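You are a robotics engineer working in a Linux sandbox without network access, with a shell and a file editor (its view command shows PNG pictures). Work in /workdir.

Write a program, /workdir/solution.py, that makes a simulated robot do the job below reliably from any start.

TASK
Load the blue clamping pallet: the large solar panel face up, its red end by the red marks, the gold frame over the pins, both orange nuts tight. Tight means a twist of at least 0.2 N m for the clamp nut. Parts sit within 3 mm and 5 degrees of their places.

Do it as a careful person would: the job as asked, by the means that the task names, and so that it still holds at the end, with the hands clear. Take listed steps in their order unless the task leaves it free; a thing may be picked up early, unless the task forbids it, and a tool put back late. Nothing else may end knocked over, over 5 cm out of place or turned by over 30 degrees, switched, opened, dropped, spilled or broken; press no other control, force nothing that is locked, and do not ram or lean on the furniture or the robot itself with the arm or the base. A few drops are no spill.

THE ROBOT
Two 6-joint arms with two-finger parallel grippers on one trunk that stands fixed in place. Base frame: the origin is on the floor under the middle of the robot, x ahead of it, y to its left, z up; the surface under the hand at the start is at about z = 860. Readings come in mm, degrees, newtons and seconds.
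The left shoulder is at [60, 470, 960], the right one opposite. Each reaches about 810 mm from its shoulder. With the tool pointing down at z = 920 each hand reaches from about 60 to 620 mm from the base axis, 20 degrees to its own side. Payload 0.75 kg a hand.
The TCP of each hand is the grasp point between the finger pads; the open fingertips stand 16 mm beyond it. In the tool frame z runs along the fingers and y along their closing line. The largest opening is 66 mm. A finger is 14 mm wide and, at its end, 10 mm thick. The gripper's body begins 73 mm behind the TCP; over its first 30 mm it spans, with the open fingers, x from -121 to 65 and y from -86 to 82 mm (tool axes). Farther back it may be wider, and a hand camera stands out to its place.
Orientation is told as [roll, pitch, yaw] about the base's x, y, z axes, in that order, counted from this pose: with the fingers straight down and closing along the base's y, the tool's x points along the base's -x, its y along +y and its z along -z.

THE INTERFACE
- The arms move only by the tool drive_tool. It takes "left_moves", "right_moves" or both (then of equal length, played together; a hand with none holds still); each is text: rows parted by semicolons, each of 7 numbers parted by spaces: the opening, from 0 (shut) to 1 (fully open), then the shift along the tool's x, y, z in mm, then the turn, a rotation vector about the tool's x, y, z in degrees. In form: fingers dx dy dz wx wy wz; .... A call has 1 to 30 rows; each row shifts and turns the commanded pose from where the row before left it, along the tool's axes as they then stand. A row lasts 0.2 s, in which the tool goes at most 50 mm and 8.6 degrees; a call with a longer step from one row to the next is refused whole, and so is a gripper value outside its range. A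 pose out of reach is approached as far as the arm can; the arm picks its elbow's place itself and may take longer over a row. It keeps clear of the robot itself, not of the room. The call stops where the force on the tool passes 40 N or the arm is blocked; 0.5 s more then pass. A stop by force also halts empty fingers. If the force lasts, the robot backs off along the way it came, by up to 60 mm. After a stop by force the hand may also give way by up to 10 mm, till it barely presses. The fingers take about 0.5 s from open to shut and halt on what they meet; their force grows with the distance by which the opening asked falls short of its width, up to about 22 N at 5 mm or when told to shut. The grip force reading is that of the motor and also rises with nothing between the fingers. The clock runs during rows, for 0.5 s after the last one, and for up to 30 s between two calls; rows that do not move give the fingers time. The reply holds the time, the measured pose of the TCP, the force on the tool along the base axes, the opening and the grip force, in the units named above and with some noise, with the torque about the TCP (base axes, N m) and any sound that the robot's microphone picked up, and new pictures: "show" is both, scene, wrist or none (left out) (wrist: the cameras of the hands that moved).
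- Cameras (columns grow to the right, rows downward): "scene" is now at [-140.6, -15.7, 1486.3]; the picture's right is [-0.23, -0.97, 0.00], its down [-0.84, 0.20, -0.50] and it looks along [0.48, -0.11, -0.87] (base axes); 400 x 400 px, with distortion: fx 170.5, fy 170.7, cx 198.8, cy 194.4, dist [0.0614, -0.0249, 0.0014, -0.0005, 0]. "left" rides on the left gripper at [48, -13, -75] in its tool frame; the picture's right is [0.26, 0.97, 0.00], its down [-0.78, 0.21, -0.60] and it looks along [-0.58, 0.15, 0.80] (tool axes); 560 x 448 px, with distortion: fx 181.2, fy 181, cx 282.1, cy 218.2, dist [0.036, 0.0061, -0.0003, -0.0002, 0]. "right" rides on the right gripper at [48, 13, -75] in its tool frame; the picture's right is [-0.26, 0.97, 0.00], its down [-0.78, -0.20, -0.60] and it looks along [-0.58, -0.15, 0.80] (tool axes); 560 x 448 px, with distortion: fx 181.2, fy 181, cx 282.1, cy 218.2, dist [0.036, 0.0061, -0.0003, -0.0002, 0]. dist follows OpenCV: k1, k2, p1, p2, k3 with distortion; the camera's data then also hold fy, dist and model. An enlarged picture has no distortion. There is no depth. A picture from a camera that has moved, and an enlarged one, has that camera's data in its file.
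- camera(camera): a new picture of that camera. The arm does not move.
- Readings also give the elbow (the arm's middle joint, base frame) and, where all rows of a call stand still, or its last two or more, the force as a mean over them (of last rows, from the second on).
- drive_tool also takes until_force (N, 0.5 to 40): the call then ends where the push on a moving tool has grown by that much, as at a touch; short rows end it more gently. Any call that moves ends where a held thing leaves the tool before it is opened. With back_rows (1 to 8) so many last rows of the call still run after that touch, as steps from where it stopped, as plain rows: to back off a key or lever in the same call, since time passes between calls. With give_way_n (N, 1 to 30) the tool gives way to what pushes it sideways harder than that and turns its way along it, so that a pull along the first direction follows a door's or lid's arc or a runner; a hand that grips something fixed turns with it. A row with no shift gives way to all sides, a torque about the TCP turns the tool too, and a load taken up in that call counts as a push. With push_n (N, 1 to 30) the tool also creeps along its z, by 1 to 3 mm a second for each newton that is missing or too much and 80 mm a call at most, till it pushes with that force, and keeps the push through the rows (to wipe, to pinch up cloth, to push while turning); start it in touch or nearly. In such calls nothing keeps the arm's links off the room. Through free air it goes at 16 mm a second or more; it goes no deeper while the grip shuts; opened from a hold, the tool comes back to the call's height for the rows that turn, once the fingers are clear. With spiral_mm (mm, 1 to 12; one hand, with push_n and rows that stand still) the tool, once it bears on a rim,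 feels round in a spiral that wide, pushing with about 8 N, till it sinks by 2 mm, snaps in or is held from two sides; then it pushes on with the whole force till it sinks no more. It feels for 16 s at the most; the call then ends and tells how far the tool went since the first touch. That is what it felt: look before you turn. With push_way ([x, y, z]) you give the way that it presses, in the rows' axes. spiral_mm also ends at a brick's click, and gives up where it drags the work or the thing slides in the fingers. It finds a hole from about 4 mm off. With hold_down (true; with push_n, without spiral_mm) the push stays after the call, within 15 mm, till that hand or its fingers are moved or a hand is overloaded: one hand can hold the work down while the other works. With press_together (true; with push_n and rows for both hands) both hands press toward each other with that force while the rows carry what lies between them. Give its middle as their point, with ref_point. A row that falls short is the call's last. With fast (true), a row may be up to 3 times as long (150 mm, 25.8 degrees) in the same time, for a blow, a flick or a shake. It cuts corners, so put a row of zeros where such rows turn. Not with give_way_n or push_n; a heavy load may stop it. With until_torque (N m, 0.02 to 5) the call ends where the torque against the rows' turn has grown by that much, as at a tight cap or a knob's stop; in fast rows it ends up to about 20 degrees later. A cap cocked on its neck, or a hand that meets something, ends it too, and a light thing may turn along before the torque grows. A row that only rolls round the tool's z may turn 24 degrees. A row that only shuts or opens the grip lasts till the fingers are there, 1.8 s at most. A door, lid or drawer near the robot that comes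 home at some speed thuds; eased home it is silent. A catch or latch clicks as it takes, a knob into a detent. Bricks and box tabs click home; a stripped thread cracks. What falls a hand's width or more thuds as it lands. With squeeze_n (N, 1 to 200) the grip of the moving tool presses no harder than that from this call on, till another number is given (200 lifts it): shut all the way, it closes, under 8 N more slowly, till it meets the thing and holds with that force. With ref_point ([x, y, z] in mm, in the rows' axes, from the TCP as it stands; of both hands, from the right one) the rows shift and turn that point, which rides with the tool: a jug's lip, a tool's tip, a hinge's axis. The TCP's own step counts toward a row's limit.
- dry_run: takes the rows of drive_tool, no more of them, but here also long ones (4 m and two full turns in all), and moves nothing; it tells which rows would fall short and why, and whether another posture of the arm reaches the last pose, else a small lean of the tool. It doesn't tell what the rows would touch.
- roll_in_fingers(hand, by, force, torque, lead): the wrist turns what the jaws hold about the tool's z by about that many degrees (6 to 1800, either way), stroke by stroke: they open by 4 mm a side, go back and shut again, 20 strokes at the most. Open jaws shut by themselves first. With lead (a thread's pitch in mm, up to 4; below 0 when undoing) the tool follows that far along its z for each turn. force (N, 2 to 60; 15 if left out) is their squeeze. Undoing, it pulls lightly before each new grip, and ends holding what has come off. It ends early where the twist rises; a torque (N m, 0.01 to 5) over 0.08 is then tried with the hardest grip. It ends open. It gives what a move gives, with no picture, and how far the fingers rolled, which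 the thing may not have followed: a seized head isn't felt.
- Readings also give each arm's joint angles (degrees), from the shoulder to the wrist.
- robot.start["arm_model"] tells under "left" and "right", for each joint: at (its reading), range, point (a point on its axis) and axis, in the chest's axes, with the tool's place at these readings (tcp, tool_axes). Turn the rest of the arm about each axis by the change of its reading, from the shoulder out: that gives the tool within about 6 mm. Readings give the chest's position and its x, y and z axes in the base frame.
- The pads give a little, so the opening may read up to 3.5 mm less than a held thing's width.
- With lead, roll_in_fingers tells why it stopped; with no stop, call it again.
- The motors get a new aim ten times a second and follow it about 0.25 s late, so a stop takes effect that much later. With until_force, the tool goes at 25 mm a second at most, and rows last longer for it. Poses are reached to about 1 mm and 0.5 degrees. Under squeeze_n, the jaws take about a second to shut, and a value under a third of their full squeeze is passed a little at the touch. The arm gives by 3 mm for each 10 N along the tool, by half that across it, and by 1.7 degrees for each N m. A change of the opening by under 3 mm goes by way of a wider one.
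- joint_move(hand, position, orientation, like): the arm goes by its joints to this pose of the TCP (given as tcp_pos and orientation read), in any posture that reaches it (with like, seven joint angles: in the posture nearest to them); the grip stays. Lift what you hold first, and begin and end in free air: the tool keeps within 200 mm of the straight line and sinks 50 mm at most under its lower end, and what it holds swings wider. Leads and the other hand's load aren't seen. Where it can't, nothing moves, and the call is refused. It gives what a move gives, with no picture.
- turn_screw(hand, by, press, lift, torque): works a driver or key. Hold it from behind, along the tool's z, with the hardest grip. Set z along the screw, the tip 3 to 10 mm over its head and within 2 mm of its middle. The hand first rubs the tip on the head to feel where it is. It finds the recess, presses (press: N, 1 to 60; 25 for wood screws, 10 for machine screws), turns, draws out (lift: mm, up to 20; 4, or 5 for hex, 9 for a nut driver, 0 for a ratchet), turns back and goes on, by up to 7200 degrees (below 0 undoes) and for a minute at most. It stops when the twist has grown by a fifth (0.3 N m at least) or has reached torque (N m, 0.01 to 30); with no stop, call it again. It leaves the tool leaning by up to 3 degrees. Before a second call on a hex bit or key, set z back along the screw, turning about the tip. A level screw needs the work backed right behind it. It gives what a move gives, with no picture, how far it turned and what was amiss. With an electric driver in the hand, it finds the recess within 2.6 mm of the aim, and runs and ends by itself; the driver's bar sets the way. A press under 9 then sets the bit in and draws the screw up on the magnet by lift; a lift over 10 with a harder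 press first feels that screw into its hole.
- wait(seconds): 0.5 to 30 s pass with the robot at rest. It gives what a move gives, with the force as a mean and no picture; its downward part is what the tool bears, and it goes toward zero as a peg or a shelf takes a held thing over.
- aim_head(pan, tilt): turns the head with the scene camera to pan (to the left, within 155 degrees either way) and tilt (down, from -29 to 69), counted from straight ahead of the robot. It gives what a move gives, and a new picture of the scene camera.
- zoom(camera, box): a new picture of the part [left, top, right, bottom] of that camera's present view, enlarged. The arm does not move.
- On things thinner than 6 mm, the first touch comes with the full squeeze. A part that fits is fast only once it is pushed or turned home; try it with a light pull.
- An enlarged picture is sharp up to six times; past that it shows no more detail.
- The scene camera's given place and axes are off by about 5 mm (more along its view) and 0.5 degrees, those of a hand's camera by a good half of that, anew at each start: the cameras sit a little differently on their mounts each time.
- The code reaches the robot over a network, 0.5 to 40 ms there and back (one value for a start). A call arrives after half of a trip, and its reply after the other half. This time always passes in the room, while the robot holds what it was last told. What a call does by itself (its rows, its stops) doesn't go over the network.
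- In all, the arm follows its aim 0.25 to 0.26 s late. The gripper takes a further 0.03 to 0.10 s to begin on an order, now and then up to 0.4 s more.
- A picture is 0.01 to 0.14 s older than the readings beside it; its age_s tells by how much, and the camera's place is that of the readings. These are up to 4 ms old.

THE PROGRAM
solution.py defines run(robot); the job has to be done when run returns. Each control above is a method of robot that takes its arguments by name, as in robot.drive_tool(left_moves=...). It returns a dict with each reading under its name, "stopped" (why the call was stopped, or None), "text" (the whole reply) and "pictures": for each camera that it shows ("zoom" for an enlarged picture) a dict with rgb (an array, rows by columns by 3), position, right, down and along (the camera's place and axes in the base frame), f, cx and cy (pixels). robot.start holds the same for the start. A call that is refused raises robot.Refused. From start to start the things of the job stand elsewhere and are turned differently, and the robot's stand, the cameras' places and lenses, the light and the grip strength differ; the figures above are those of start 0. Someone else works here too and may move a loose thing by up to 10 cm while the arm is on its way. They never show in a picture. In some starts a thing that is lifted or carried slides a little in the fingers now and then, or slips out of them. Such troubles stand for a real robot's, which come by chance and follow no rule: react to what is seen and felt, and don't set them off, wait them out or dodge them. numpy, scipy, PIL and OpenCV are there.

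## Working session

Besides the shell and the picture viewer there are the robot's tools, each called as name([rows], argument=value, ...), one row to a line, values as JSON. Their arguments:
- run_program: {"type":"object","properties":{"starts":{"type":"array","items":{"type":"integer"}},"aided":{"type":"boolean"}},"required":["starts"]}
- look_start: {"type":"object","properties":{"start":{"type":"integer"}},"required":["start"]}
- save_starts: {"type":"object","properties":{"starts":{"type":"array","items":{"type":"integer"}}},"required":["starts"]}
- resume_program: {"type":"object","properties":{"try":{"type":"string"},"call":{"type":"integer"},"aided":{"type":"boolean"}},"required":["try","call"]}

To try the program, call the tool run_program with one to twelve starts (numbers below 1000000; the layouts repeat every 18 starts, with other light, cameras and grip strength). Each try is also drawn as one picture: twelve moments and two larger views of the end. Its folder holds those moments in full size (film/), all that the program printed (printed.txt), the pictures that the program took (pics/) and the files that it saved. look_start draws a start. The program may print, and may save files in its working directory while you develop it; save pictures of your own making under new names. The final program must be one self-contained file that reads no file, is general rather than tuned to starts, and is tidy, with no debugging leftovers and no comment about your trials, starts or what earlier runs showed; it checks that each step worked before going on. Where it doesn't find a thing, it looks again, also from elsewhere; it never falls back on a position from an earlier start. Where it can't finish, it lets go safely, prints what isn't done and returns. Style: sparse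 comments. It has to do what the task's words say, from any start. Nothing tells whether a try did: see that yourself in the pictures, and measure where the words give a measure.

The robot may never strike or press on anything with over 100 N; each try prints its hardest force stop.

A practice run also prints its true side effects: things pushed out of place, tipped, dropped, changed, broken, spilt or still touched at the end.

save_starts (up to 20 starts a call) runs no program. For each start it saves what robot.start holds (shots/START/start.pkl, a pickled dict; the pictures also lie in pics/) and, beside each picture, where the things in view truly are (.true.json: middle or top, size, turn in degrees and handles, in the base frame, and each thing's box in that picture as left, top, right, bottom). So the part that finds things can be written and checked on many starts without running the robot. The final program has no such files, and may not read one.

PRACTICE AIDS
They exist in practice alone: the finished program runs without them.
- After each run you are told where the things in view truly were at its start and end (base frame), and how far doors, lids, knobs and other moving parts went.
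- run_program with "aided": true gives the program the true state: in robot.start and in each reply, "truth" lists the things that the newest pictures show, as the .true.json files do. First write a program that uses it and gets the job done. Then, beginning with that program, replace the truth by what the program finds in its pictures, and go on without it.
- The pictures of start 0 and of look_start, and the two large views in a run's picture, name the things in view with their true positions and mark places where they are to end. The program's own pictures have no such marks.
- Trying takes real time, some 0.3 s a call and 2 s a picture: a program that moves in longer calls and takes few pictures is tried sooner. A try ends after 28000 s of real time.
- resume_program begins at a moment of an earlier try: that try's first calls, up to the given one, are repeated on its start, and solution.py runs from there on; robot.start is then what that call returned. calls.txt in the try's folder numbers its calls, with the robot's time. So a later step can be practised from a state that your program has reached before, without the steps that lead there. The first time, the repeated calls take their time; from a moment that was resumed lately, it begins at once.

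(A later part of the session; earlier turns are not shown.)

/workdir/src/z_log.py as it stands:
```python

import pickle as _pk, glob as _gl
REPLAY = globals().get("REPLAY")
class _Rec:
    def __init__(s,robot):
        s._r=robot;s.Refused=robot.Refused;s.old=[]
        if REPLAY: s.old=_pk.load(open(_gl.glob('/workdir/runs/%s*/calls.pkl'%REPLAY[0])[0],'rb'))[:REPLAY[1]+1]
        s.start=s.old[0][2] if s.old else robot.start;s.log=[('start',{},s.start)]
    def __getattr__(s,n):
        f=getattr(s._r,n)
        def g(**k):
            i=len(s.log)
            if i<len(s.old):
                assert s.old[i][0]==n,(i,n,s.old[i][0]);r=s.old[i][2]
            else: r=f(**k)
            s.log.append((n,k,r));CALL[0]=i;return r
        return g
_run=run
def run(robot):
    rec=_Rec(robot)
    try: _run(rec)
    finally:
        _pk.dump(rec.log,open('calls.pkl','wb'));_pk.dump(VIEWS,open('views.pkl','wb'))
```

```bash
cd /workdir && cat build.sh && wc -l src/*.py && cat src/a_geom.py src/b_vision.py
```

```text
#!/bin/bash
cd /workdir
case "$1" in
final) cat src/a_geom.py src/b_vision.py src/c_arm.py src/d_*.py | grep -v '# dev$' > solution.py;;
exp) cat src/a_geom.py src/b_vision.py src/c_arm.py src/dev_note.py $(ls src/d_*.py 2>/dev/null) src/exp.py src/z_log.py > solution.py;;
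*) cat src/a_geom.py src/b_vision.py src/c_arm.py src/dev_note.py src/d_*.py src/z_log.py > solution.py;;
esac
python3 -m py_compile solution.py
   84 src/a_geom.py
  294 src/b_vision.py
  215 src/c_arm.py
  141 src/d_1_scene.py
    9 src/dev_note.py
  106 src/exp.py
   23 src/z_log.py
  872 total
"""Load the clamping pallet: solar panel, clamp frame, two nuts."""
import copy
import itertools

import cv2
import numpy as np
from scipy.spatial.transform import Rotation

TABLE = 860.0
TIP = 16.0
OPENING = 66.0
SIDE = {"left": 1, "right": -1}
DOWN = np.diag([-1.0, 1.0, -1.0])


class Trouble(Exception):
    pass


# ---------------------------------------------------------------- geometry

def turn(vec):
    return Rotation.from_rotvec(vec, degrees=True).as_matrix()


def rotvec(R):
    return Rotation.from_matrix(R[:3, :3]).as_rotvec(degrees=True)


def pose(p=(0, 0, 0), R=None):
    T = np.eye(4)
    T[:3, 3] = p
    if R is not None:
        T[:3, :3] = R
    return T


def flat(x, y, z, yaw=0.0):
    return pose((x, y, z), turn((0, 0, yaw)))


def twist(v):
    return pose(v[:3], turn(v[3:]))


def untwist(T):
    return np.r_[T[:3, 3], rotvec(T)]


def inv(T):
    return pose(-T[:3, :3].T @ T[:3, 3], T[:3, :3].T)


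def carry(T, points):
    return np.asarray(points, float) @ T[:3, :3].T + T[:3, 3]


def shifted(T, by):
    return pose(T[:3, 3] + by, T[:3, :3])


def yaw_of(T):
    return np.degrees(np.arctan2(T[1, 0], T[0, 0]))


def tilt_of(T):
    return np.degrees(np.arccos(np.clip(T[2, 2], -1, 1)))


def wrap(angle):
    return (angle + 180) % 360 - 180


def excess(value, limit):
    return np.maximum(value - limit, 0)


def unit(v):
    return v / np.maximum(np.linalg.norm(v, axis=-1, keepdims=True), 1e-9)


def corners(box):
    return np.array(list(itertools.product(box[0:2], box[2:4], box[4:6])), float)


# ---------------------------------------------------------------- shapes of the parts

BLUE, RED, GOLD, ORANGE, COPPER, DARK, GREY, OTHER, UNSURE = range(9)
# For each colour, a mix of red, green and blue that rises where that colour begins.
TONES = np.array([(-1, 0, 1), (1, -1, 0), (0.5, 0.5, -1), (1, -1, 0), (0, 1, -1), (-0.3, -0.4, -0.3), (-0.3, -0.4, -0.3)])


class Shape:
    """Coloured boxes (x0, x1, y0, y1, z0, z1, colour), with z = 0 at the part's underside."""

    def __init__(self, boxes, colours, level):
        self.boxes = np.array(boxes, float)
        self.colours = colours
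        self.level = level
        self.solids = [corners(b) for b in self.boxes]
        self.corners = np.vstack(self.solids)
        points, ways = [], []
        for box in self.boxes[self.boxes[:, 6] != UNSURE]:
            c = corners(box)
            for a, b in itertools.combinations(c, 2):
                length = np.linalg.norm(b - a)
                if np.count_nonzero(b - a) == 1 and length > 4:
                    steps = np.linspace(1.2, length - 1.2, int(length / 1.5))
                    points += [a + (b - a) * s / length for s in steps]
                    ways += [(b - a) / length] * len(steps)
        self.points, self.ways = np.array(points), np.array(ways)

    def face_along(self, eye, rays):
        """The colour that each ray meets first; plus a half on a side wall."""
        rays = np.where(np.abs(rays) < 1e-9, 1e-9, rays)[:, None]
        eye = np.atleast_2d(eye)[:, None]
        a, b = (self.boxes[:, 0:6:2] - eye) / rays, (self.boxes[:, 1:6:2] - eye) / rays
        slabs = np.minimum(a, b)
        enter = np.where(slabs.max(2) > np.maximum(a, b).min(2), np.inf, slabs.max(2))
        first = enter.argmin(1)
        wall = slabs[np.arange(len(first)), first].argmax(1) < 2
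        return np.where(np.isfinite(enter.min(1)), self.boxes[first, 6] + 0.5 * wall, OTHER)

    def outline(self, eye):
        """Edge points of the top faces seen from the eye, each with its direction into a known colour, and that colour."""
        rays = self.points - eye
        across = unit(np.cross(unit(rays), self.ways))
        seen = [self.face_along(eye, rays + across * s) for s in (-1.0, -0.004, 0.004, 1.0)]
        keep = (seen[0] == seen[1]) & (seen[2] == seen[3]) & (seen[1] != seen[2])
        keep &= (np.maximum(seen[1], seen[2]) < UNSURE) & np.isin(np.minimum(seen[1], seen[2]), self.colours)
        inward = np.where((seen[1] < seen[2])[:, None], -across, across)
        return self.points[keep], self.ways[keep], inward[keep], np.minimum(seen[1], seen[2])[keep].astype(int)

    def plan(self, points):
        eyes = np.c_[points, np.full(len(points), 100.0)]
        return self.face_along(eyes, np.tile([0, 0, -1.0], (len(points), 1))).astype(int)


class Disc:
    """An upright knurled cylinder with a bore."""

    colours = (ORANGE,)

    def __init__(self, radius, foot, height):
        self.radius, self.foot, self.level = radius, foot, height
        self.boxes = np.array([(-radius, radius, -radius, radius, 0, height, ORANGE)])
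        a = np.radians(np.arange(0, 360, 2.5))
        self.ring = np.c_[np.cos(a), np.sin(a), 0 * a]
        self.corners = np.vstack([self.ring[::9] * radius + (0, 0, z) for z in (0, height)])
        self.solids = [self.corners]

    def outline(self, eye):
        near = self.ring @ eye > self.radius
        points = self.ring * self.radius + np.outer(np.where(near, self.foot, self.level), (0, 0, 1))
        ways = np.cross((0, 0, 1), self.ring)
        across = unit(np.cross(points - eye, ways))
        inward = across * np.sign((across * ((0, 0, self.level / 2) - points)).sum(1))[:, None]
        return points, ways, inward, np.full(len(points), ORANGE)

    def plan(self, points):
        return np.where(np.linalg.norm(points, axis=1) < self.radius + 1, ORANGE, OTHER)


def mirrored(box, x=True, y=True):
    return [(*sorted((box[0] * i, box[1] * i)), *sorted((box[2] * j, box[3] * j)), *box[4:])
            for i in ((1, -1) if x else (1,)) for j in ((1, -1) if y else (1,))]


STUD_X, STUD_TOP, PAD_TOP, COLLAR_TOP = 61.4, 36.0, 18.0, 20.0
KEY = (48.2, 18.0)
PALLET_BOXES = (
    [(-77.85, 77.85, -42.3, 42.3, 0, 10, BLUE), (-33.95, 33.95, -16.95, 16.95, 10, 18, OTHER), (44.5, 52, 14, 22, 10, 28, UNSURE)]
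    + mirrored((-52.4, -29.9, 30.95, 40.8, 10, 10.1, RED), x=False)
    + mirrored((40.9, 44.1, -29, 29, 10, 19, OTHER), y=False) + mirrored((26.1, 44.1, 25.9, 29, 10, 19, OTHER))
    + mirrored((40.4, 44.6, -29.5, 29.5, 18, 21, UNSURE), y=False) + mirrored((25.6, 44.6, 25.4, 29.5, 18, 21, UNSURE))
    + mirrored((53, 70, -8.5, 8.5, 10, 21, UNSURE), y=False) + mirrored((57.5, 65.5, -4, 4, 20, 37, UNSURE), y=False))
PANEL_COVER = [(-43, 43, -28, 28, 17, 23, UNSURE)]
FRAME_COVER = [(-75.5, 75.5, -29.5, 29.5, 20, 30, UNSURE)]
NUT_COVER = mirrored((48, 75, -13.5, 13.5, 29, 48, UNSURE), y=False)
PALLET = Shape(PALLET_BOXES, (BLUE, RED), 10)
PALLET_WITH_PANEL = Shape(PALLET_BOXES + PANEL_COVER, (BLUE, RED), 10)
PALLET_WITH_FRAME = Shape(PALLET_BOXES + FRAME_COVER + NUT_COVER, (BLUE, RED), 10)
FRAME_BOXES = mirrored((39.67, 73.85, -27.8, 27.8, 0, 8, GOLD), y=False) + mirrored((-39.67, 39.67, 20.17, 27.8, 0, 8, GOLD), x=False)
FRAME = Shape(FRAME_BOXES, (GOLD,), 8)
PANEL = Shape([(-39.9, 39.9, -24.9, 24.9, 0, 3, OTHER), (-31.2, 31.2, -22.15, 22.15, 3, 3.01, BLUE), (-39.9, -32.3, -24.9, 24.9, 3, 3.01, RED)]
              + mirrored((33.75, 38.65, -9.1, 9.1, 3, 3.02, COPPER), y=False), (BLUE, RED, COPPER), 3)
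RIBS = mirrored((-70, 70, 22, 28, 4, 14, UNSURE), x=False)
BOARD = Shape([(-74.8, 74.8, -49.8, 49.8, 0, 4, GREY)], (GREY,), 4)
NUT = Disc(12.75, 4.0, 14.0)

# One finger, from its tip: along the tool's x, outward from its inner face, along the tool's z.
FINGER_TIP = np.array([(8.3, 0, 0), (-1.9, 0, 0), (8.3, 1.4, 0), (-10.9, 2.5, -30), (14.4, 2.5, -30), (14.4, 14.5, -30)])
FINGER_HULLS = [np.vstack([FINGER_TIP, [(-17, 4, -47), (18, 4, -44), (18, 20, -44), (-17, 20, -47)]]),
                np.array([(x, y, z) for y in (3, 23) for x, z in ((18, -41), (25, -45), (29, -52), (26, -64), (-22, -64), (-17, -45))]),
                corners((-22, 24, 3, 24, -80, -62))]


# ---------------------------------------------------------------- pictures

def camera_pose(pic):
    axes = np.c_[pic["right"], pic["down"], pic["along"]]
    return pose(pic["position"], Rotation.from_matrix(axes).as_matrix())


class View:
    """A picture with its colour masks; `at` is the camera's pose in the frame that things are sought in."""

    def __init__(self, pic, at):
        self.pic, self.at = pic, at
        self.rgb = pic["rgb"].astype(np.float32)
        few = self.rgb[::4, ::4].reshape(-1, 3)
        grey = few[(few.max(1) < 1.45 * few.min(1)) & (few.max(1) < 245) & (few.min(1) > 50)]
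        if len(grey) > 200:
            self.rgb /= np.median(grey / grey.mean(1, keepdims=True), 0)
        r, g, b = np.log(cv2.GaussianBlur(self.rgb, (0, 0), 0.7) + 12).transpose(2, 0, 1)
        u, v = r - g, g - b
        light = self.rgb.max(2) / np.percentile(few.max(1), 90)
        self.masks = {BLUE: (u + v < -0.42) & (v < -0.1), RED: (u > 0.55) & (v < 0.3), GOLD: (u < 0.36) & (v > 0.5),
                      ORANGE: (u > 0.3) & (v > 0.28), COPPER: (u < 0.45) & (u + v > 0.35) & (v > 0.2),
                      DARK: light < 0.4,
                      GREY: (light > 0.22) & (light < 0.6) & (np.abs(u) < 0.15) & (np.abs(v) < 0.15)}
        self.hidden = np.zeros(light.shape, np.uint8)

    def project(self, points):
        return project(self.pic, carry(inv(self.at), points))

    def without(self, solids):
        """The same view with these convex solids masked."""
        view = copy.copy(self)
        view.hidden = self.hidden.copy()
        for points in solids:
            hull = cv2.convexHull(np.round(np.clip(self.project(points), -5000, 5000)).astype(np.int32))
            cv2.fillConvexPoly(view.hidden, hull, 1)
            cv2.polylines(view.hidden, [hull], True, 1, 2 * int(1.5 + self.pic["f"] / 200))
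        return view

    def sample(self, image, uv, outside=0.0):
        uv = uv.astype(np.float32)
        return cv2.remap(np.asarray(image, np.float32), uv[..., 0], uv[..., 1], cv2.INTER_LINEAR,
                         borderMode=cv2.BORDER_CONSTANT, borderValue=outside)

    def colour_at(self, points):
        uv = self.project(points)[None]
        seen = self.sample(self.hidden, uv, 1.0)[0] == 0
        return self.sample(self.rgb, uv)[0][seen]

    def edges(self, uv, inward, colours, reach):
        """How far along `inward` the colour begins, to a fraction of a pixel; nan where no edge shows."""
        steps = np.arange(-reach - 3, reach + 3.1, 0.5)
        line = uv[:, None] + inward[:, None] * steps[:, None]
        tone = np.einsum("nkc,nc->nk", self.sample(self.rgb, line), TONES[colours])
        tone[self.sample(self.hidden, line, 1.0) > 0] = np.nan
        rise = np.nan_to_num(tone[:, 9:-3] - tone[:, 3:-9] + 0 * (tone[:, 12:] + tone[:, :-12]))
        least = np.zeros(len(uv))
        for colour in set(colours):
            own = colours == colour
            rise[own] *= self.sample(self.masks[colour], line[own, 10:-2]) > 0.5
            least[own] = max(15.0, 0.4 * np.percentile(rise[own].max(1), 70))
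        peak = (rise * (1 - 0.4 * np.abs(steps[6:-6]) / reach)).argmax(1)
        rows = np.arange(len(uv))[:, None]
        near = peak[:, None] + np.arange(1, 11)
        slope = np.nan_to_num(tone[rows, near + 1] - tone[rows, near])
        slope = np.maximum(slope - 0.25 * slope.max(1, keepdims=True), 0)
        offset = (slope * (steps[near] + 0.25)).sum(1) / (slope.sum(1) + 1e-9)
        return np.where(rise[rows[:, 0], peak] > least, offset, np.nan)


def project(pic, points):
    xy = points[..., :2] / np.maximum(points[..., 2:], 1.0)
    if pic.get("dist") is not None:
        r2 = np.minimum((xy ** 2).sum(-1, keepdims=True), 4.0)
        xy = xy * (1 + pic["dist"][0] * r2 + pic["dist"][1] * r2 ** 2)
    return xy * (pic["f"], pic.get("fy", pic["f"])) + (pic["cx"], pic["cy"])


def match_edges(view, shape, T, reach):
    points, ways, inward, colours = shape.outline(carry(inv(T), view.at[:3, 3]))
    uv = view.project(carry(T, points))
    normal = unit(view.project(carry(T, points + 0.2 * ways)) - uv)[:, ::-1] * (1, -1)
    normal *= np.sign(((view.project(carry(T, points + 0.2 * inward)) - uv) * normal).sum(1))[:, None]
    seen = view.sample(view.hidden, uv[:, None] + normal[:, None] * [[-3], [3]], 1.0).max(1) == 0
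    if not seen.any():
        return points[seen], uv[seen], normal[seen], np.zeros(0)
    points, uv, normal = points[seen], uv[seen], normal[seen]
    offset = view.edges(uv, normal, colours[seen], reach)
    return points, uv + normal * offset[:, None], normal, offset


class Fit:
    """The pose of a shape whose outline lies best on the pictures' edges."""

    def __init__(self, views, shape, guess, doubt=(15, 15, 15, 6, 6, 8), reaches=(20, 12, 6, 3, 3)):
        T, stiffness = guess, np.diag(1 / np.square(doubt, dtype=float))
        self.T, self.count, self.share, self.spread = guess, 0, 0.0, np.array(doubt, float)
        for reach in reaches:
            matches = [(view, *match_edges(view, shape, T, reach)[:3]) for view in views]

            def misses(at):
                return np.concatenate([((v.project(carry(at, p)) - uv) * n).sum(1) for v, p, uv, n in matches])

            if np.isfinite(misses(T)).sum() < 12:
                return
            for width in (1.0, 0.6, 0.35, 0.25):
                miss = misses(T)
                found = np.isfinite(miss)
                slope = np.stack([(misses(T @ twist(0.01 * e)) - miss)[found] / 0.01 for e in np.eye(6)], 1)
                weight = 1 / (1 + (miss[found] / max(0.6, reach * width * 0.6)) ** 2) ** 2 / max(2.0, reach ** 2 / 4)
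                normal = slope.T @ (slope * weight[:, None]) + stiffness
                pull = slope.T @ (weight * miss[found]) + stiffness @ untwist(inv(guess) @ T)
                T = T @ twist(-np.linalg.solve(normal, pull))
        good = np.abs(np.nan_to_num(misses(T), nan=99.0)) < max(1.2, views[0].pic["f"] / 250)
        self.T, self.count, self.share = T, int(good.sum()), float(good.mean())
        self.spread = np.sqrt(np.diag(np.linalg.inv(normal)))


def search(views, shape, area, level, yaws=range(0, 360, 5), count=1, cell=2.0):
    """Best places (score, pose) of a shape lying at `level` within area (x0, x1, y0, y1), by its colours."""
    half = int((np.linalg.norm(shape.corners[:, :2], axis=1).max() + 10) / cell)
    xs, ys = (np.arange(area[k] - half * cell, area[k + 1] + half * cell + 1, cell) for k in (0, 2))
    ground = np.stack(np.meshgrid(xs, ys, [level + shape.level], indexing="ij"), -1)[:, :, 0]
    seen, maps = 0, dict.fromkeys(shape.colours, 0)
    for view in views:
        uv = view.project(ground)
        clear = 1 - view.sample(view.hidden, uv, 1.0)
        seen = seen + clear
        for colour in maps:
            maps[colour] = maps[colour] + clear * view.sample(view.masks[colour], uv)
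    grid = np.stack(np.meshgrid(*[np.arange(-half, half + 1) * cell] * 2, indexing="ij"), -1)
    plan = shape.plan(grid.reshape(-1, 2)).reshape(grid.shape[:2])
    best = np.full((len(xs) - 2 * half, len(ys) - 2 * half), -9.0)
    best_yaw = np.zeros_like(best)
    layers = []
    for colour, weight in zip(shape.colours, np.array([1.0, 0.4, 0.15]) / sum([1.0, 0.4, 0.15][:len(maps)])):
        body = (plan == colour).astype(np.float32)
        rim = cv2.dilate(body, np.ones((9, 9))) * (1 - cv2.dilate(body, np.ones((3, 3)))) * (plan != UNSURE)
        has = maps[colour] / np.maximum(seen, 1)
        layers += [(has, (1.3 * body - rim) * weight / body.sum()), (np.minimum(seen, 1), -0.3 * body * weight / body.sum())]
    for yaw in yaws:
        spin = cv2.getRotationMatrix2D((half, half), float(yaw), 1.0)
        score = sum(cv2.matchTemplate(np.float32(image), cv2.warpAffine(np.float32(kernel), spin, kernel.shape), cv2.TM_CCORR)
                    for image, kernel in layers)
        best_yaw[score > best] = yaw
        best = np.maximum(best, score)
    places = []
    for _ in range(count):
        i, j = np.unravel_index(best.argmax(), best.shape)
        places.append((best[i, j], flat(xs[i + half], ys[j + half], level, best_yaw[i, j])))
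        gap = int(min(half, 20 / cell))
        best[max(0, i - gap):i + gap + 1, max(0, j - gap):j + gap + 1] = -9
    return places


def finger_points(points, side, width):
    return (points + (0, width / 2, TIP - 0.8)) * (1, side, 1)


class FingerTips:
    """The outlines of both fingertips as the hand's own camera sees them, in the tool frame."""

    def __init__(self, width):
        rows = []
        for side in (1, -1):
            c = finger_points(FINGER_TIP, side, width)
            for a, b, first, last, n in ((0, 1, 0.15, 0.85, 24), (1, 3, 0.05, 0.8, 30), (2, 5, 0.05, 0.8, 30)):
                rows += [(c[a] + (c[b] - c[a]) * s, unit(c[b] - c[a]), c.mean(0)) for s in np.linspace(first, last, n)]
        self.points, self.ways, self.middles = np.array(rows).transpose(1, 0, 2)

    def outline(self, eye):
        across = unit(np.cross(self.points - eye, self.ways))
        inward = across * np.sign((across * (self.middles - self.points)).sum(1))[:, None]
        return self.points, self.ways, inward, np.full(len(inward), DARK)


def nominal_mount(hand):
    along = unit(np.array([-0.5772, 0.1535 * SIDE[hand], 0.802]))
    right = unit(np.cross(along, (0, 0, 1)))
    return pose((48, -12.75 * SIDE[hand], -75), np.c_[right, np.cross(along, right), along])
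```

```bash
cd /workdir && cat src/c_arm.py src/d_1_scene.py src/dev_note.py src/z_log.py
```

```text
# ---------------------------------------------------------------- the arms

UPPER_ARM, FOREARM, HAND = np.hypot(60, 300), 300.0, 200.0
FLANGE = np.array([[0, 0, 1.0], [0, 1, 0], [-1, 0, 0]])
EASY_STRETCH, FULL_STRETCH = 578.0, 597.0


def shoulder(hand):
    return np.array([60.0, 470 * SIDE[hand], 960])


def forward(hand, q):
    upper = turn((0, 0, q[0])) @ turn((0, q[1], 0))
    fore = upper @ turn((0, q[2], 0))
    last = fore @ Rotation.from_euler("XYX", q[3:], degrees=True).as_matrix()
    return pose(shoulder(hand) + upper @ (60, 0, 300) + fore @ (FOREARM, 0, 0) + last @ (HAND, 0, 0), last @ FLANGE)


def wrist_place(hand, T):
    return T[..., :3, 3] - HAND * T[..., :3, 2] - shoulder(hand)


def joints_for(hand, T):
    x, y, z = wrist_place(hand, T)
    d = min(np.linalg.norm((x, y, z)), UPPER_ARM + FOREARM - 3)
    rise = np.arctan2(z, np.hypot(x, y))
    upper = rise + np.arccos((UPPER_ARM ** 2 + d ** 2 - FOREARM ** 2) / (2 * UPPER_ARM * d))
    fore = rise - np.arccos((FOREARM ** 2 + d ** 2 - UPPER_ARM ** 2) / (2 * FOREARM * d))
    swing, lift, pitch = np.degrees([np.arctan2(y, x), np.arctan2(300, 60) - upper, -fore])
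    wrist = (turn((0, 0, swing)) @ turn((0, pitch, 0))).T @ T[:3, :3] @ FLANGE.T
    return np.r_[swing, lift, pitch - lift, Rotation.from_matrix(wrist).as_euler("XYX", degrees=True)]


def heading(hand, T):
    """The tool's yaw as (direction of the arm, twist of the wrist against it)."""
    wrist = wrist_place(hand, T)
    swing = np.degrees(np.arctan2(wrist[..., 1], wrist[..., 0]))
    yaw = np.degrees(np.arctan2(-T[..., 1, 0] - T[..., 0, 1], T[..., 1, 1] - T[..., 0, 0]))
    return swing, wrap(yaw - swing)


def shortfall(hand, T):
    """How far tool poses lie beyond the arm's easy range."""
    wrist = wrist_place(hand, T)
    backward = -(unit(wrist[..., :2]) * T[..., :2, 2]).sum(-1)
    return (excess(np.linalg.norm(wrist, axis=-1), EASY_STRETCH) + excess(np.abs(heading(hand, T)[1]), 160)
            + 200 * excess(backward, 0.42))


def within_reach(hand, T):
    wrist = wrist_place(hand, T)
    over = excess(np.linalg.norm(wrist[:2]), np.sqrt(FULL_STRETCH ** 2 - wrist[2] ** 2))
    return shifted(T, np.r_[-over * unit(wrist[:2]), 0])


def upright(x, y, z, yaw):
    return pose((x, y, z), turn((0, 0, yaw)) @ DOWN)


def raised(T, by):
    return shifted(T, (0, 0, by))


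class Arm:
    """One arm. `at` is where the tool really is; `aim` is the commanded pose, in the motors' own reckoning."""

    def __init__(self, robot, hand):
        self.robot, self.hand = robot, hand
        self.offsets = np.zeros(6)
        self.doubt = np.diag(np.square([0.3, 1.0, 1.0, 2.0, 2.0, 0.3]))
        self.mount = nominal_mount(hand)
        self.opening = 1.0
        self.held = self.held_at = None
        self.parked = self.levelled = False
        self.read(robot.start)
        self.aim = forward(hand, self.joints)

    def read(self, reply):
        s = -SIDE[self.hand]
        self.joints = np.array(reply[self.hand + "_joint angles"])[[0, 1, 3, 4, 5, 6]] * (s, 1, 1, s, 1, s) - (0, 0, 90, 0, 0, 0)
        self.at = forward(self.hand, self.joints + self.offsets)
        self.width = reply[self.hand + "_width"]
        self.force = np.array(reply[self.hand + "_ft_force"])
        self.reply = reply
        return reply

    def learn(self, T, level):
        """Correct the joint readings by a thing seen at T that is known to lie flat at this level."""
        seen = inv(self.at) @ T

        def miss(offsets):
            M = forward(self.hand, self.joints + offsets) @ seen
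            return np.array([M[2, 3] - level, np.degrees(M[0, 2]), np.degrees(M[1, 2])])

        slope = np.stack([(miss(self.offsets + 0.01 * e) - miss(self.offsets)) / 0.01 for e in np.eye(6)], 1)
        self.doubt += np.eye(6) * 0.03 ** 2
        trust = np.linalg.inv(slope @ self.doubt @ slope.T + np.diag(np.square([0.6, 0.4, 0.4])))
        if miss(self.offsets) @ trust @ miss(self.offsets) < 60:
            gain = self.doubt @ slope.T @ trust
            self.offsets = self.offsets - gain @ miss(self.offsets)
            self.doubt = self.doubt - gain @ slope @ self.doubt
            self.levelled = True
            self.read(self.reply)
        return self.at @ seen

    def as_read(self, T):
        return forward(self.hand, joints_for(self.hand, within_reach(self.hand, T)) - self.offsets)

    def send(self, aims, **options):
        """Command these poses one after the other. Tells why the robot stopped, if it did."""
        self.parked = False
        for k in range(0, len(aims), 30):
            rows = []
            for aim in aims[k:k + 30]:
                rows.append(" ".join("%.3f" % v for v in (self.opening, *untwist(inv(self.aim) @ aim))))
                self.aim = aim
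            stopped = self.read(self.robot.drive_tool(**{self.hand + "_moves": ";".join(rows)}, **options))["stopped"]
            if stopped:
                note("stopped", self.hand, stopped, self.at[:3, 3], self.force)  # dev
                self.aim = forward(self.hand, self.joints)
                return stopped

    def go(self, aims):
        stopped = self.send(aims)
        if stopped:
            raise Trouble("the %s arm was stopped: %s" % (self.hand, stopped))

    def way(self, start, end, step):
        spin = sum(heading(self.hand, end)) - sum(heading(self.hand, start))
        lean = rotvec((turn((0, 0, spin)) @ start[:3, :3]).T @ end[:3, :3])
        shift = end[:3, 3] - start[:3, 3]
        n = int(max(np.linalg.norm(shift) / step, (abs(spin) + np.linalg.norm(lean)) / min(7.5, step / 2))) + 1
        return [within_reach(self.hand, pose(start[:3, 3] + shift * t, turn((0, 0, spin * t)) @ start[:3, :3] @ turn(lean * t)))
                for t in np.arange(1, n + 1) / n]

    def move(self, *stops, step=25):
        aims = [self.aim]
        for stop in stops:
            aims += self.way(aims[-1], self.as_read(stop), step)
        self.go(aims[1:])

    def nudge(self, target, step=10):
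        """Shift the command by what the tool still lacks; friction keeps the two apart."""
        now, then = forward(self.hand, self.joints), self.as_read(target)
        aim = pose(self.aim[:3, 3] + then[:3, 3] - now[:3, 3], then[:3, :3] @ now[:3, :3].T @ self.aim[:3, :3])
        self.go(self.way(self.aim, aim, step))

    def lack(self, target):
        return np.r_[target[:3, 3] - self.at[:3, 3], rotvec(target[:3, :3] @ self.at[:3, :3].T)]

    def lower(self, target, above=0.0, feel=0.0):
        """Come down in steps to `above` the target, keeping over it. Tells whether something was touched,
        which is expected only in the last `feel` mm."""
        free = []
        for _ in range(45):
            height = -self.lack(target)[2] - above
            note("   low", self.lack(target), self.force, (self.aim[2, 3] - forward(self.hand, self.joints)[2, 3])) if LOUD else 0  # dev
            pressing = self.force[2] - (np.median(free[-4:]) if len(free) > 1 else 6.0)
            if pressing > (5.5 if height < feel else 13):
                return True
            if height < 0.6:
                return False
            drop = float(np.clip(height / 3, 1.3, 9))
            before = self.at[2, 3]
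            self.nudge(raised(target, above + height - drop))
            if before - self.at[2, 3] > 0.5 * drop:
                free.append(self.force[2])
        return True

    def ease(self):
        """Take the load off the fingertips without lifting them."""
        lag = self.aim[2, 3] - forward(self.hand, self.joints)[2, 3]
        self.go([raised(self.aim, excess(-lag, 2.0))])

    def fingers(self, width):
        self.opening = float(np.clip(width / OPENING, 0, 1))
        self.go([self.aim] * 3)

    def park(self):
        if not self.parked:
            self.opening = 1.0
            self.move(raised(self.at, excess(TABLE + 110, self.at[2, 3])), upright(300, 440 * SIDE[self.hand], 1080, -20 * SIDE[self.hand]))
            self.parked = True

    def view(self, points=None):
        """The hand camera's picture with the fingers masked; with points, enlarged round them."""
        if points is None:
            pic = self.robot.camera(camera=self.hand)["pictures"][self.hand]
        else:
            whole = self.robot.start["pictures"][self.hand]
            box = box_round(whole, project(whole, carry(inv(self.at @ self.mount), points)))
            pic = self.robot.zoom(camera=self.hand, box=box)["pictures"]["zoom"]
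        fingers = [carry(self.at, finger_points(hull, side, self.width)) for side in (1, -1) for hull in FINGER_HULLS]
        view = View(pic, self.at @ self.mount).without(fingers)
        VIEWS.append(dict(pic=pic, at=view.at, tool=self.at, hidden=view.hidden, w=self.width, h=self.hand, fits=[]))  # dev
        return view

    def find_camera(self):
        """Where the camera sits on the hand, from its picture of the open fingertips. Tells how well they showed."""
        pic = self.robot.zoom(camera=self.hand, box=[170, 120, 390, 295])["pictures"]["zoom"]
        view, tips = View(pic, nominal_mount(self.hand)), FingerTips(self.width)
        fit = max((Fit([view], tips, pose((x, y, 0)), (4, 4, 4, 0.2, 0.2, 0.2), (25, 12, 6, 3, 3))
                   for x in (-8, -4, 0, 4, 8) for y in (-5, 0, 5)), key=lambda f: f.count)
        note("camera", self.hand, (inv(fit.T) @ view.at)[:3, 3], fit.share)  # dev
        return fit.share, inv(fit.T) @ view.at


def box_round(pic, uv):
    size = np.array(pic["rgb"].shape[1::-1])
    low, high = np.clip(uv.min(0), 0, size), np.clip(uv.max(0), 0, size)
    span = size * np.clip(((high - low + 12) / size).max(), 1 / 6, 1)
    corner = np.clip((low + high - span) / 2, 0, size - span)
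    return [int(round(v)) for v in (*corner, *(corner + span))]


# ---------------------------------------------------------------- the things on the bench

BENCH_DEPTH = 275.0


def grip_pose(station, tip, flip, lean):
    """A tool pose in a part's own frame; `tip` is the height of the fingers' lowest corner."""
    R = turn((0, 0, flip)) @ turn((0, -lean, 0)) @ DOWN
    return pose((station, 0, tip + 7 * abs(np.sin(np.radians(lean)))), R) @ pose((0, 0, -TIP))


class Part:
    """A loose thing. `T` is where it lies; `seat` is its place on the pallet, once it is there."""

    def __init__(self, name, shape, doubt, width=0, tip=0, stations=(0,), flips=(0, 180), leans=(0,), seat_lean=0, extra=()):
        self.name, self.shape, self.doubt, self.width, self.tip = name, shape, doubt, width, tip
        self.T = self.seat = None
        self.boxes = np.array([*shape.boxes, *extra])
        self.half = np.abs(shape.corners[:, :2]).max(0)
        options = np.array(list(itertools.product(stations, flips, leans)), float)
        self.grips = np.array([grip_pose(x, tip, flip, lean) for x, flip, lean in options])
        self.costs = 0.1 * np.abs(options[:, 0]) + np.abs(options[:, 2]) / 3 + (options[:, 2] / 10) ** 2
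        self.unfit = np.abs(options[:, 2]) > seat_lean

    def solids(self):
        return [carry(self.T, points) for points in self.shape.solids]

    def footprint(self):
        x, y = (np.linspace(-h, h, int(h / 5) + 2) for h in self.half)
        return carry(self.T, [(i, j, 0) for i in x for j in y])[:, :2]

    def depth(self, points):
        """How far points lie under this part's upper surface."""
        local = carry(inv(self.T), points)[..., None, :]
        over = ((local[..., :2] > self.boxes[:, [0, 2]] - 1) & (local[..., :2] < self.boxes[:, [1, 3]] + 1)).all(-1)
        return np.where(over, self.boxes[:, 5] - local[..., 2], -99).max(-1)


def room(half, poses, points):
    """The gap between a rectangle at each of these poses and the nearest of the points."""
    gaps = []
    for some in np.array_split(poses, len(poses) // 500 + 1):
        local = (points - some[:, None, :2, 3]) @ some[:, :2, :2]
        gaps.append((np.abs(local) - half).max(-1).min(-1))
    return np.concatenate(gaps)


def front_edge(views):
    """The x of the bench's front edge: a step in brightness, with a slot every 40 mm behind it."""
    xs = np.arange(190.0, 720)
    ground = np.stack(np.meshgrid(xs, np.arange(-150.0, 400, 4), [TABLE], indexing="ij"), -1)[:, :, 0]
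    rows = [view.sample(view.rgb.min(2) / np.percentile(view.rgb, 80), view.project(ground), np.nan) for view in views]
    light = np.nan_to_num(np.ma.median(np.ma.masked_invalid(np.hstack(rows)), 1).filled(0))
    slot = np.minimum(np.roll(light, 8), np.roll(light, -8)) - light
    scores = [slot[k + 20:k + 221:40].sum() + 2 * (light[k + 2:k + 14].mean() - light[k - 12:k - 1].mean()) for k in range(12, 300)]
    return xs[12 + np.argmax(scores)]


class Bench:
    """What lies where, as last seen."""

    def __init__(self, robot):
        self.robot = robot
        self.pallet = Part("pallet", PALLET, (15, 15, 15, 6, 6, 8), 58.3, 12, (-35, 35), leans=(0, 10, 20, 30, 36))
        self.panel = Part("panel", PANEL, (15, 15, 15, 12, 12, 8), 50, 0, (-12, 0, 12), leans=(-10, 0, 10, 20, 30), seat_lean=30)
        self.frame = Part("frame", FRAME, (15, 15, 15, 6, 6, 8), 56, 1.5, leans=(-10, 0, 10, 20, 30), seat_lean=20)
        self.nuts = [Part("nut", NUT, (15, 15, 4, 0.2, 0.2, 0.2), 25, 4, flips=range(0, 360, 30), leans=(0, 15, 30)) for _ in range(2)]
        self.board = Part("board", BOARD, (15, 15, 2, 1, 1, 8), extra=RIBS)
        self.parts = [self.pallet, self.frame, self.panel, *self.nuts, self.board]
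        self.front = None

    def loose(self, *but):
        return [p for p in self.parts if p.T is not None and p.seat is None and p not in but]

    def put(self, part, T):
        part.T = T
        for rider in self.parts:
            if rider.seat is not None and part is self.pallet:
                rider.T = T @ rider.seat

    def fit(self, part, views, guesses, doubt=None):
        """The best fit from these guesses, or None where the part does not show there."""
        fit = max((Fit(views, part.shape, T, doubt or part.doubt) for T in guesses), key=lambda f: f.count * f.share, default=None)
        if fit: note("  fit", part.name, len(VIEWS) - 1, fit.count, fit.share, brief(fit.T), fit.spread)  # dev
        if fit and VIEWS and views[0].pic is VIEWS[-1]["pic"]: VIEWS[-1]["fits"].append((part.shape, fit.T, views[0].hidden))  # dev
        if fit is None or fit.count < 30 or fit.share < 0.45:
            return None
        if part is self.frame and key_contrast(views, fit.T @ flat(0, 0, 0, 180)) > key_contrast(views, fit.T) + 25:
            fit.T = fit.T @ flat(0, 0, 0, 180)
        return fit

    def seek(self, part, views, area, levels, yaws=range(0, 360, 5), count=1):
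        yaws = [0] if part in self.nuts else yaws
        places = [place for level in levels for place in search(views, part.shape, area, level, yaws, count)]
        note("  seek", part.name, [(round(float(s), 2), brief(T)[:4]) for s, T in places])  # dev
        return [T for score, T in places if score > max(0.15, 0.6 * max(score for score, _ in places))]

    def scene_views(self, pan, tilt):
        whole = self.robot.aim_head(pan=pan, tilt=tilt)["pictures"]["scene"]
        near, far = (240, 620) if self.front is None else (self.front, self.front + BENCH_DEPTH)
        views = []
        for y in (-280, 20, 320):
            uv = project(whole, carry(inv(camera_pose(whole)), corners((near, far, y - 170, y + 170, TABLE, TABLE))))
            pic = self.robot.zoom(camera="scene", box=box_round(whole, uv))["pictures"]["zoom"]
            views.append(View(pic, camera_pose(pic)))
        return views

    def survey(self, views):
        """Find all that is not yet on the pallet. Tells what is missing."""
        if self.front is None:
            self.front = front_edge(views)
            note("front", self.front)  # dev
        area, missing, found = (self.front, self.front + BENCH_DEPTH, -460, 580), [], []
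        for part in self.parts:
            if part.seat is None:
                others = [solid for other in found if other is not self.pallet for solid in other.solids()]
                clear = [view.without(others) for view in views]
                free = [view.without(self.pallet.solids()) for view in clear] if self.pallet in found else clear
                doubt = (15, 15, 15, 12, 12, 8) if part is self.panel else (15, 15, 1, 0.5, 0.5, 8)
                fit = self.fit(part, free, self.seek(part, free, area, [TABLE], count=2), doubt)
                if fit is None and self.pallet in found and part is not self.board:
                    fit = self.fit(part, clear, self.seek(part, clear, around(self.pallet.T, 110), [TABLE + 15, TABLE + 30], count=2))
                if fit is None:
                    missing.append(part)
                    continue
                self.put(part, fit.T)
            found.append(part)
        return missing


def around(T, reach):
    return T[0, 3] - reach, T[0, 3] + reach, T[1, 3] - reach, T[1, 3] + reach


def key_contrast(views, T):
    """How much the spot where the frame's key hole should be differs from the gold beside it."""
    spots = np.array([(x, y, 0) for x in (-1, 0, 1) for y in (-1, 0, 1)]) + (*KEY, 8)
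    pairs = [(view.colour_at(carry(T, spots)), view.colour_at(carry(T, spots - (0, 12, 0)))) for view in views]
    return max((np.linalg.norm(hole.mean(0) - gold.mean(0)) for hole, gold in pairs if len(hole) and len(gold)), default=np.nan)
np.set_printoptions(precision=2, suppress=True, linewidth=200)
CALL = [0]
def note(*a):
    if not globals().get("REPLAY") or CALL[0] >= REPLAY[1] - 1:
        print("#%d" % CALL[0], *[round(float(x), 2) if isinstance(x, (float, np.floating)) else x for x in a])
def truth(r, name): return [t for t in r.get('truth', []) if t['name'] == name]
def brief(T): return np.r_[T[:3, 3] - (0, 0, TABLE), yaw_of(T), np.degrees(T[:2, 2])]
VIEWS = []
LOUD = True

import pickle as _pk, glob as _gl
REPLAY = globals().get("REPLAY")
class _Rec:
    def __init__(s,robot):
        s._r=robot;s.Refused=robot.Refused;s.old=[]
        if REPLAY: s.old=_pk.load(open(_gl.glob('/workdir/runs/%s*/calls.pkl'%REPLAY[0])[0],'rb'))[:REPLAY[1]+1]
        s.start=s.old[0][2] if s.old else robot.start;s.log=[('start',{},s.start)]
    def __getattr__(s,n):
        f=getattr(s._r,n)
        def g(**k):
            i=len(s.log)
            if i<len(s.old):
                assert s.old[i][0]==n,(i,n,s.old[i][0]);r=s.old[i][2]
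            else: r=f(**k)
            s.log.append((n,k,r));CALL[0]=i;return r
        return g
_run=run
def run(robot):
    rec=_Rec(robot)
    try: _run(rec)
    finally:
        _pk.dump(rec.log,open('calls.pkl','wb'));_pk.dump(VIEWS,open('views.pkl','wb'))
```

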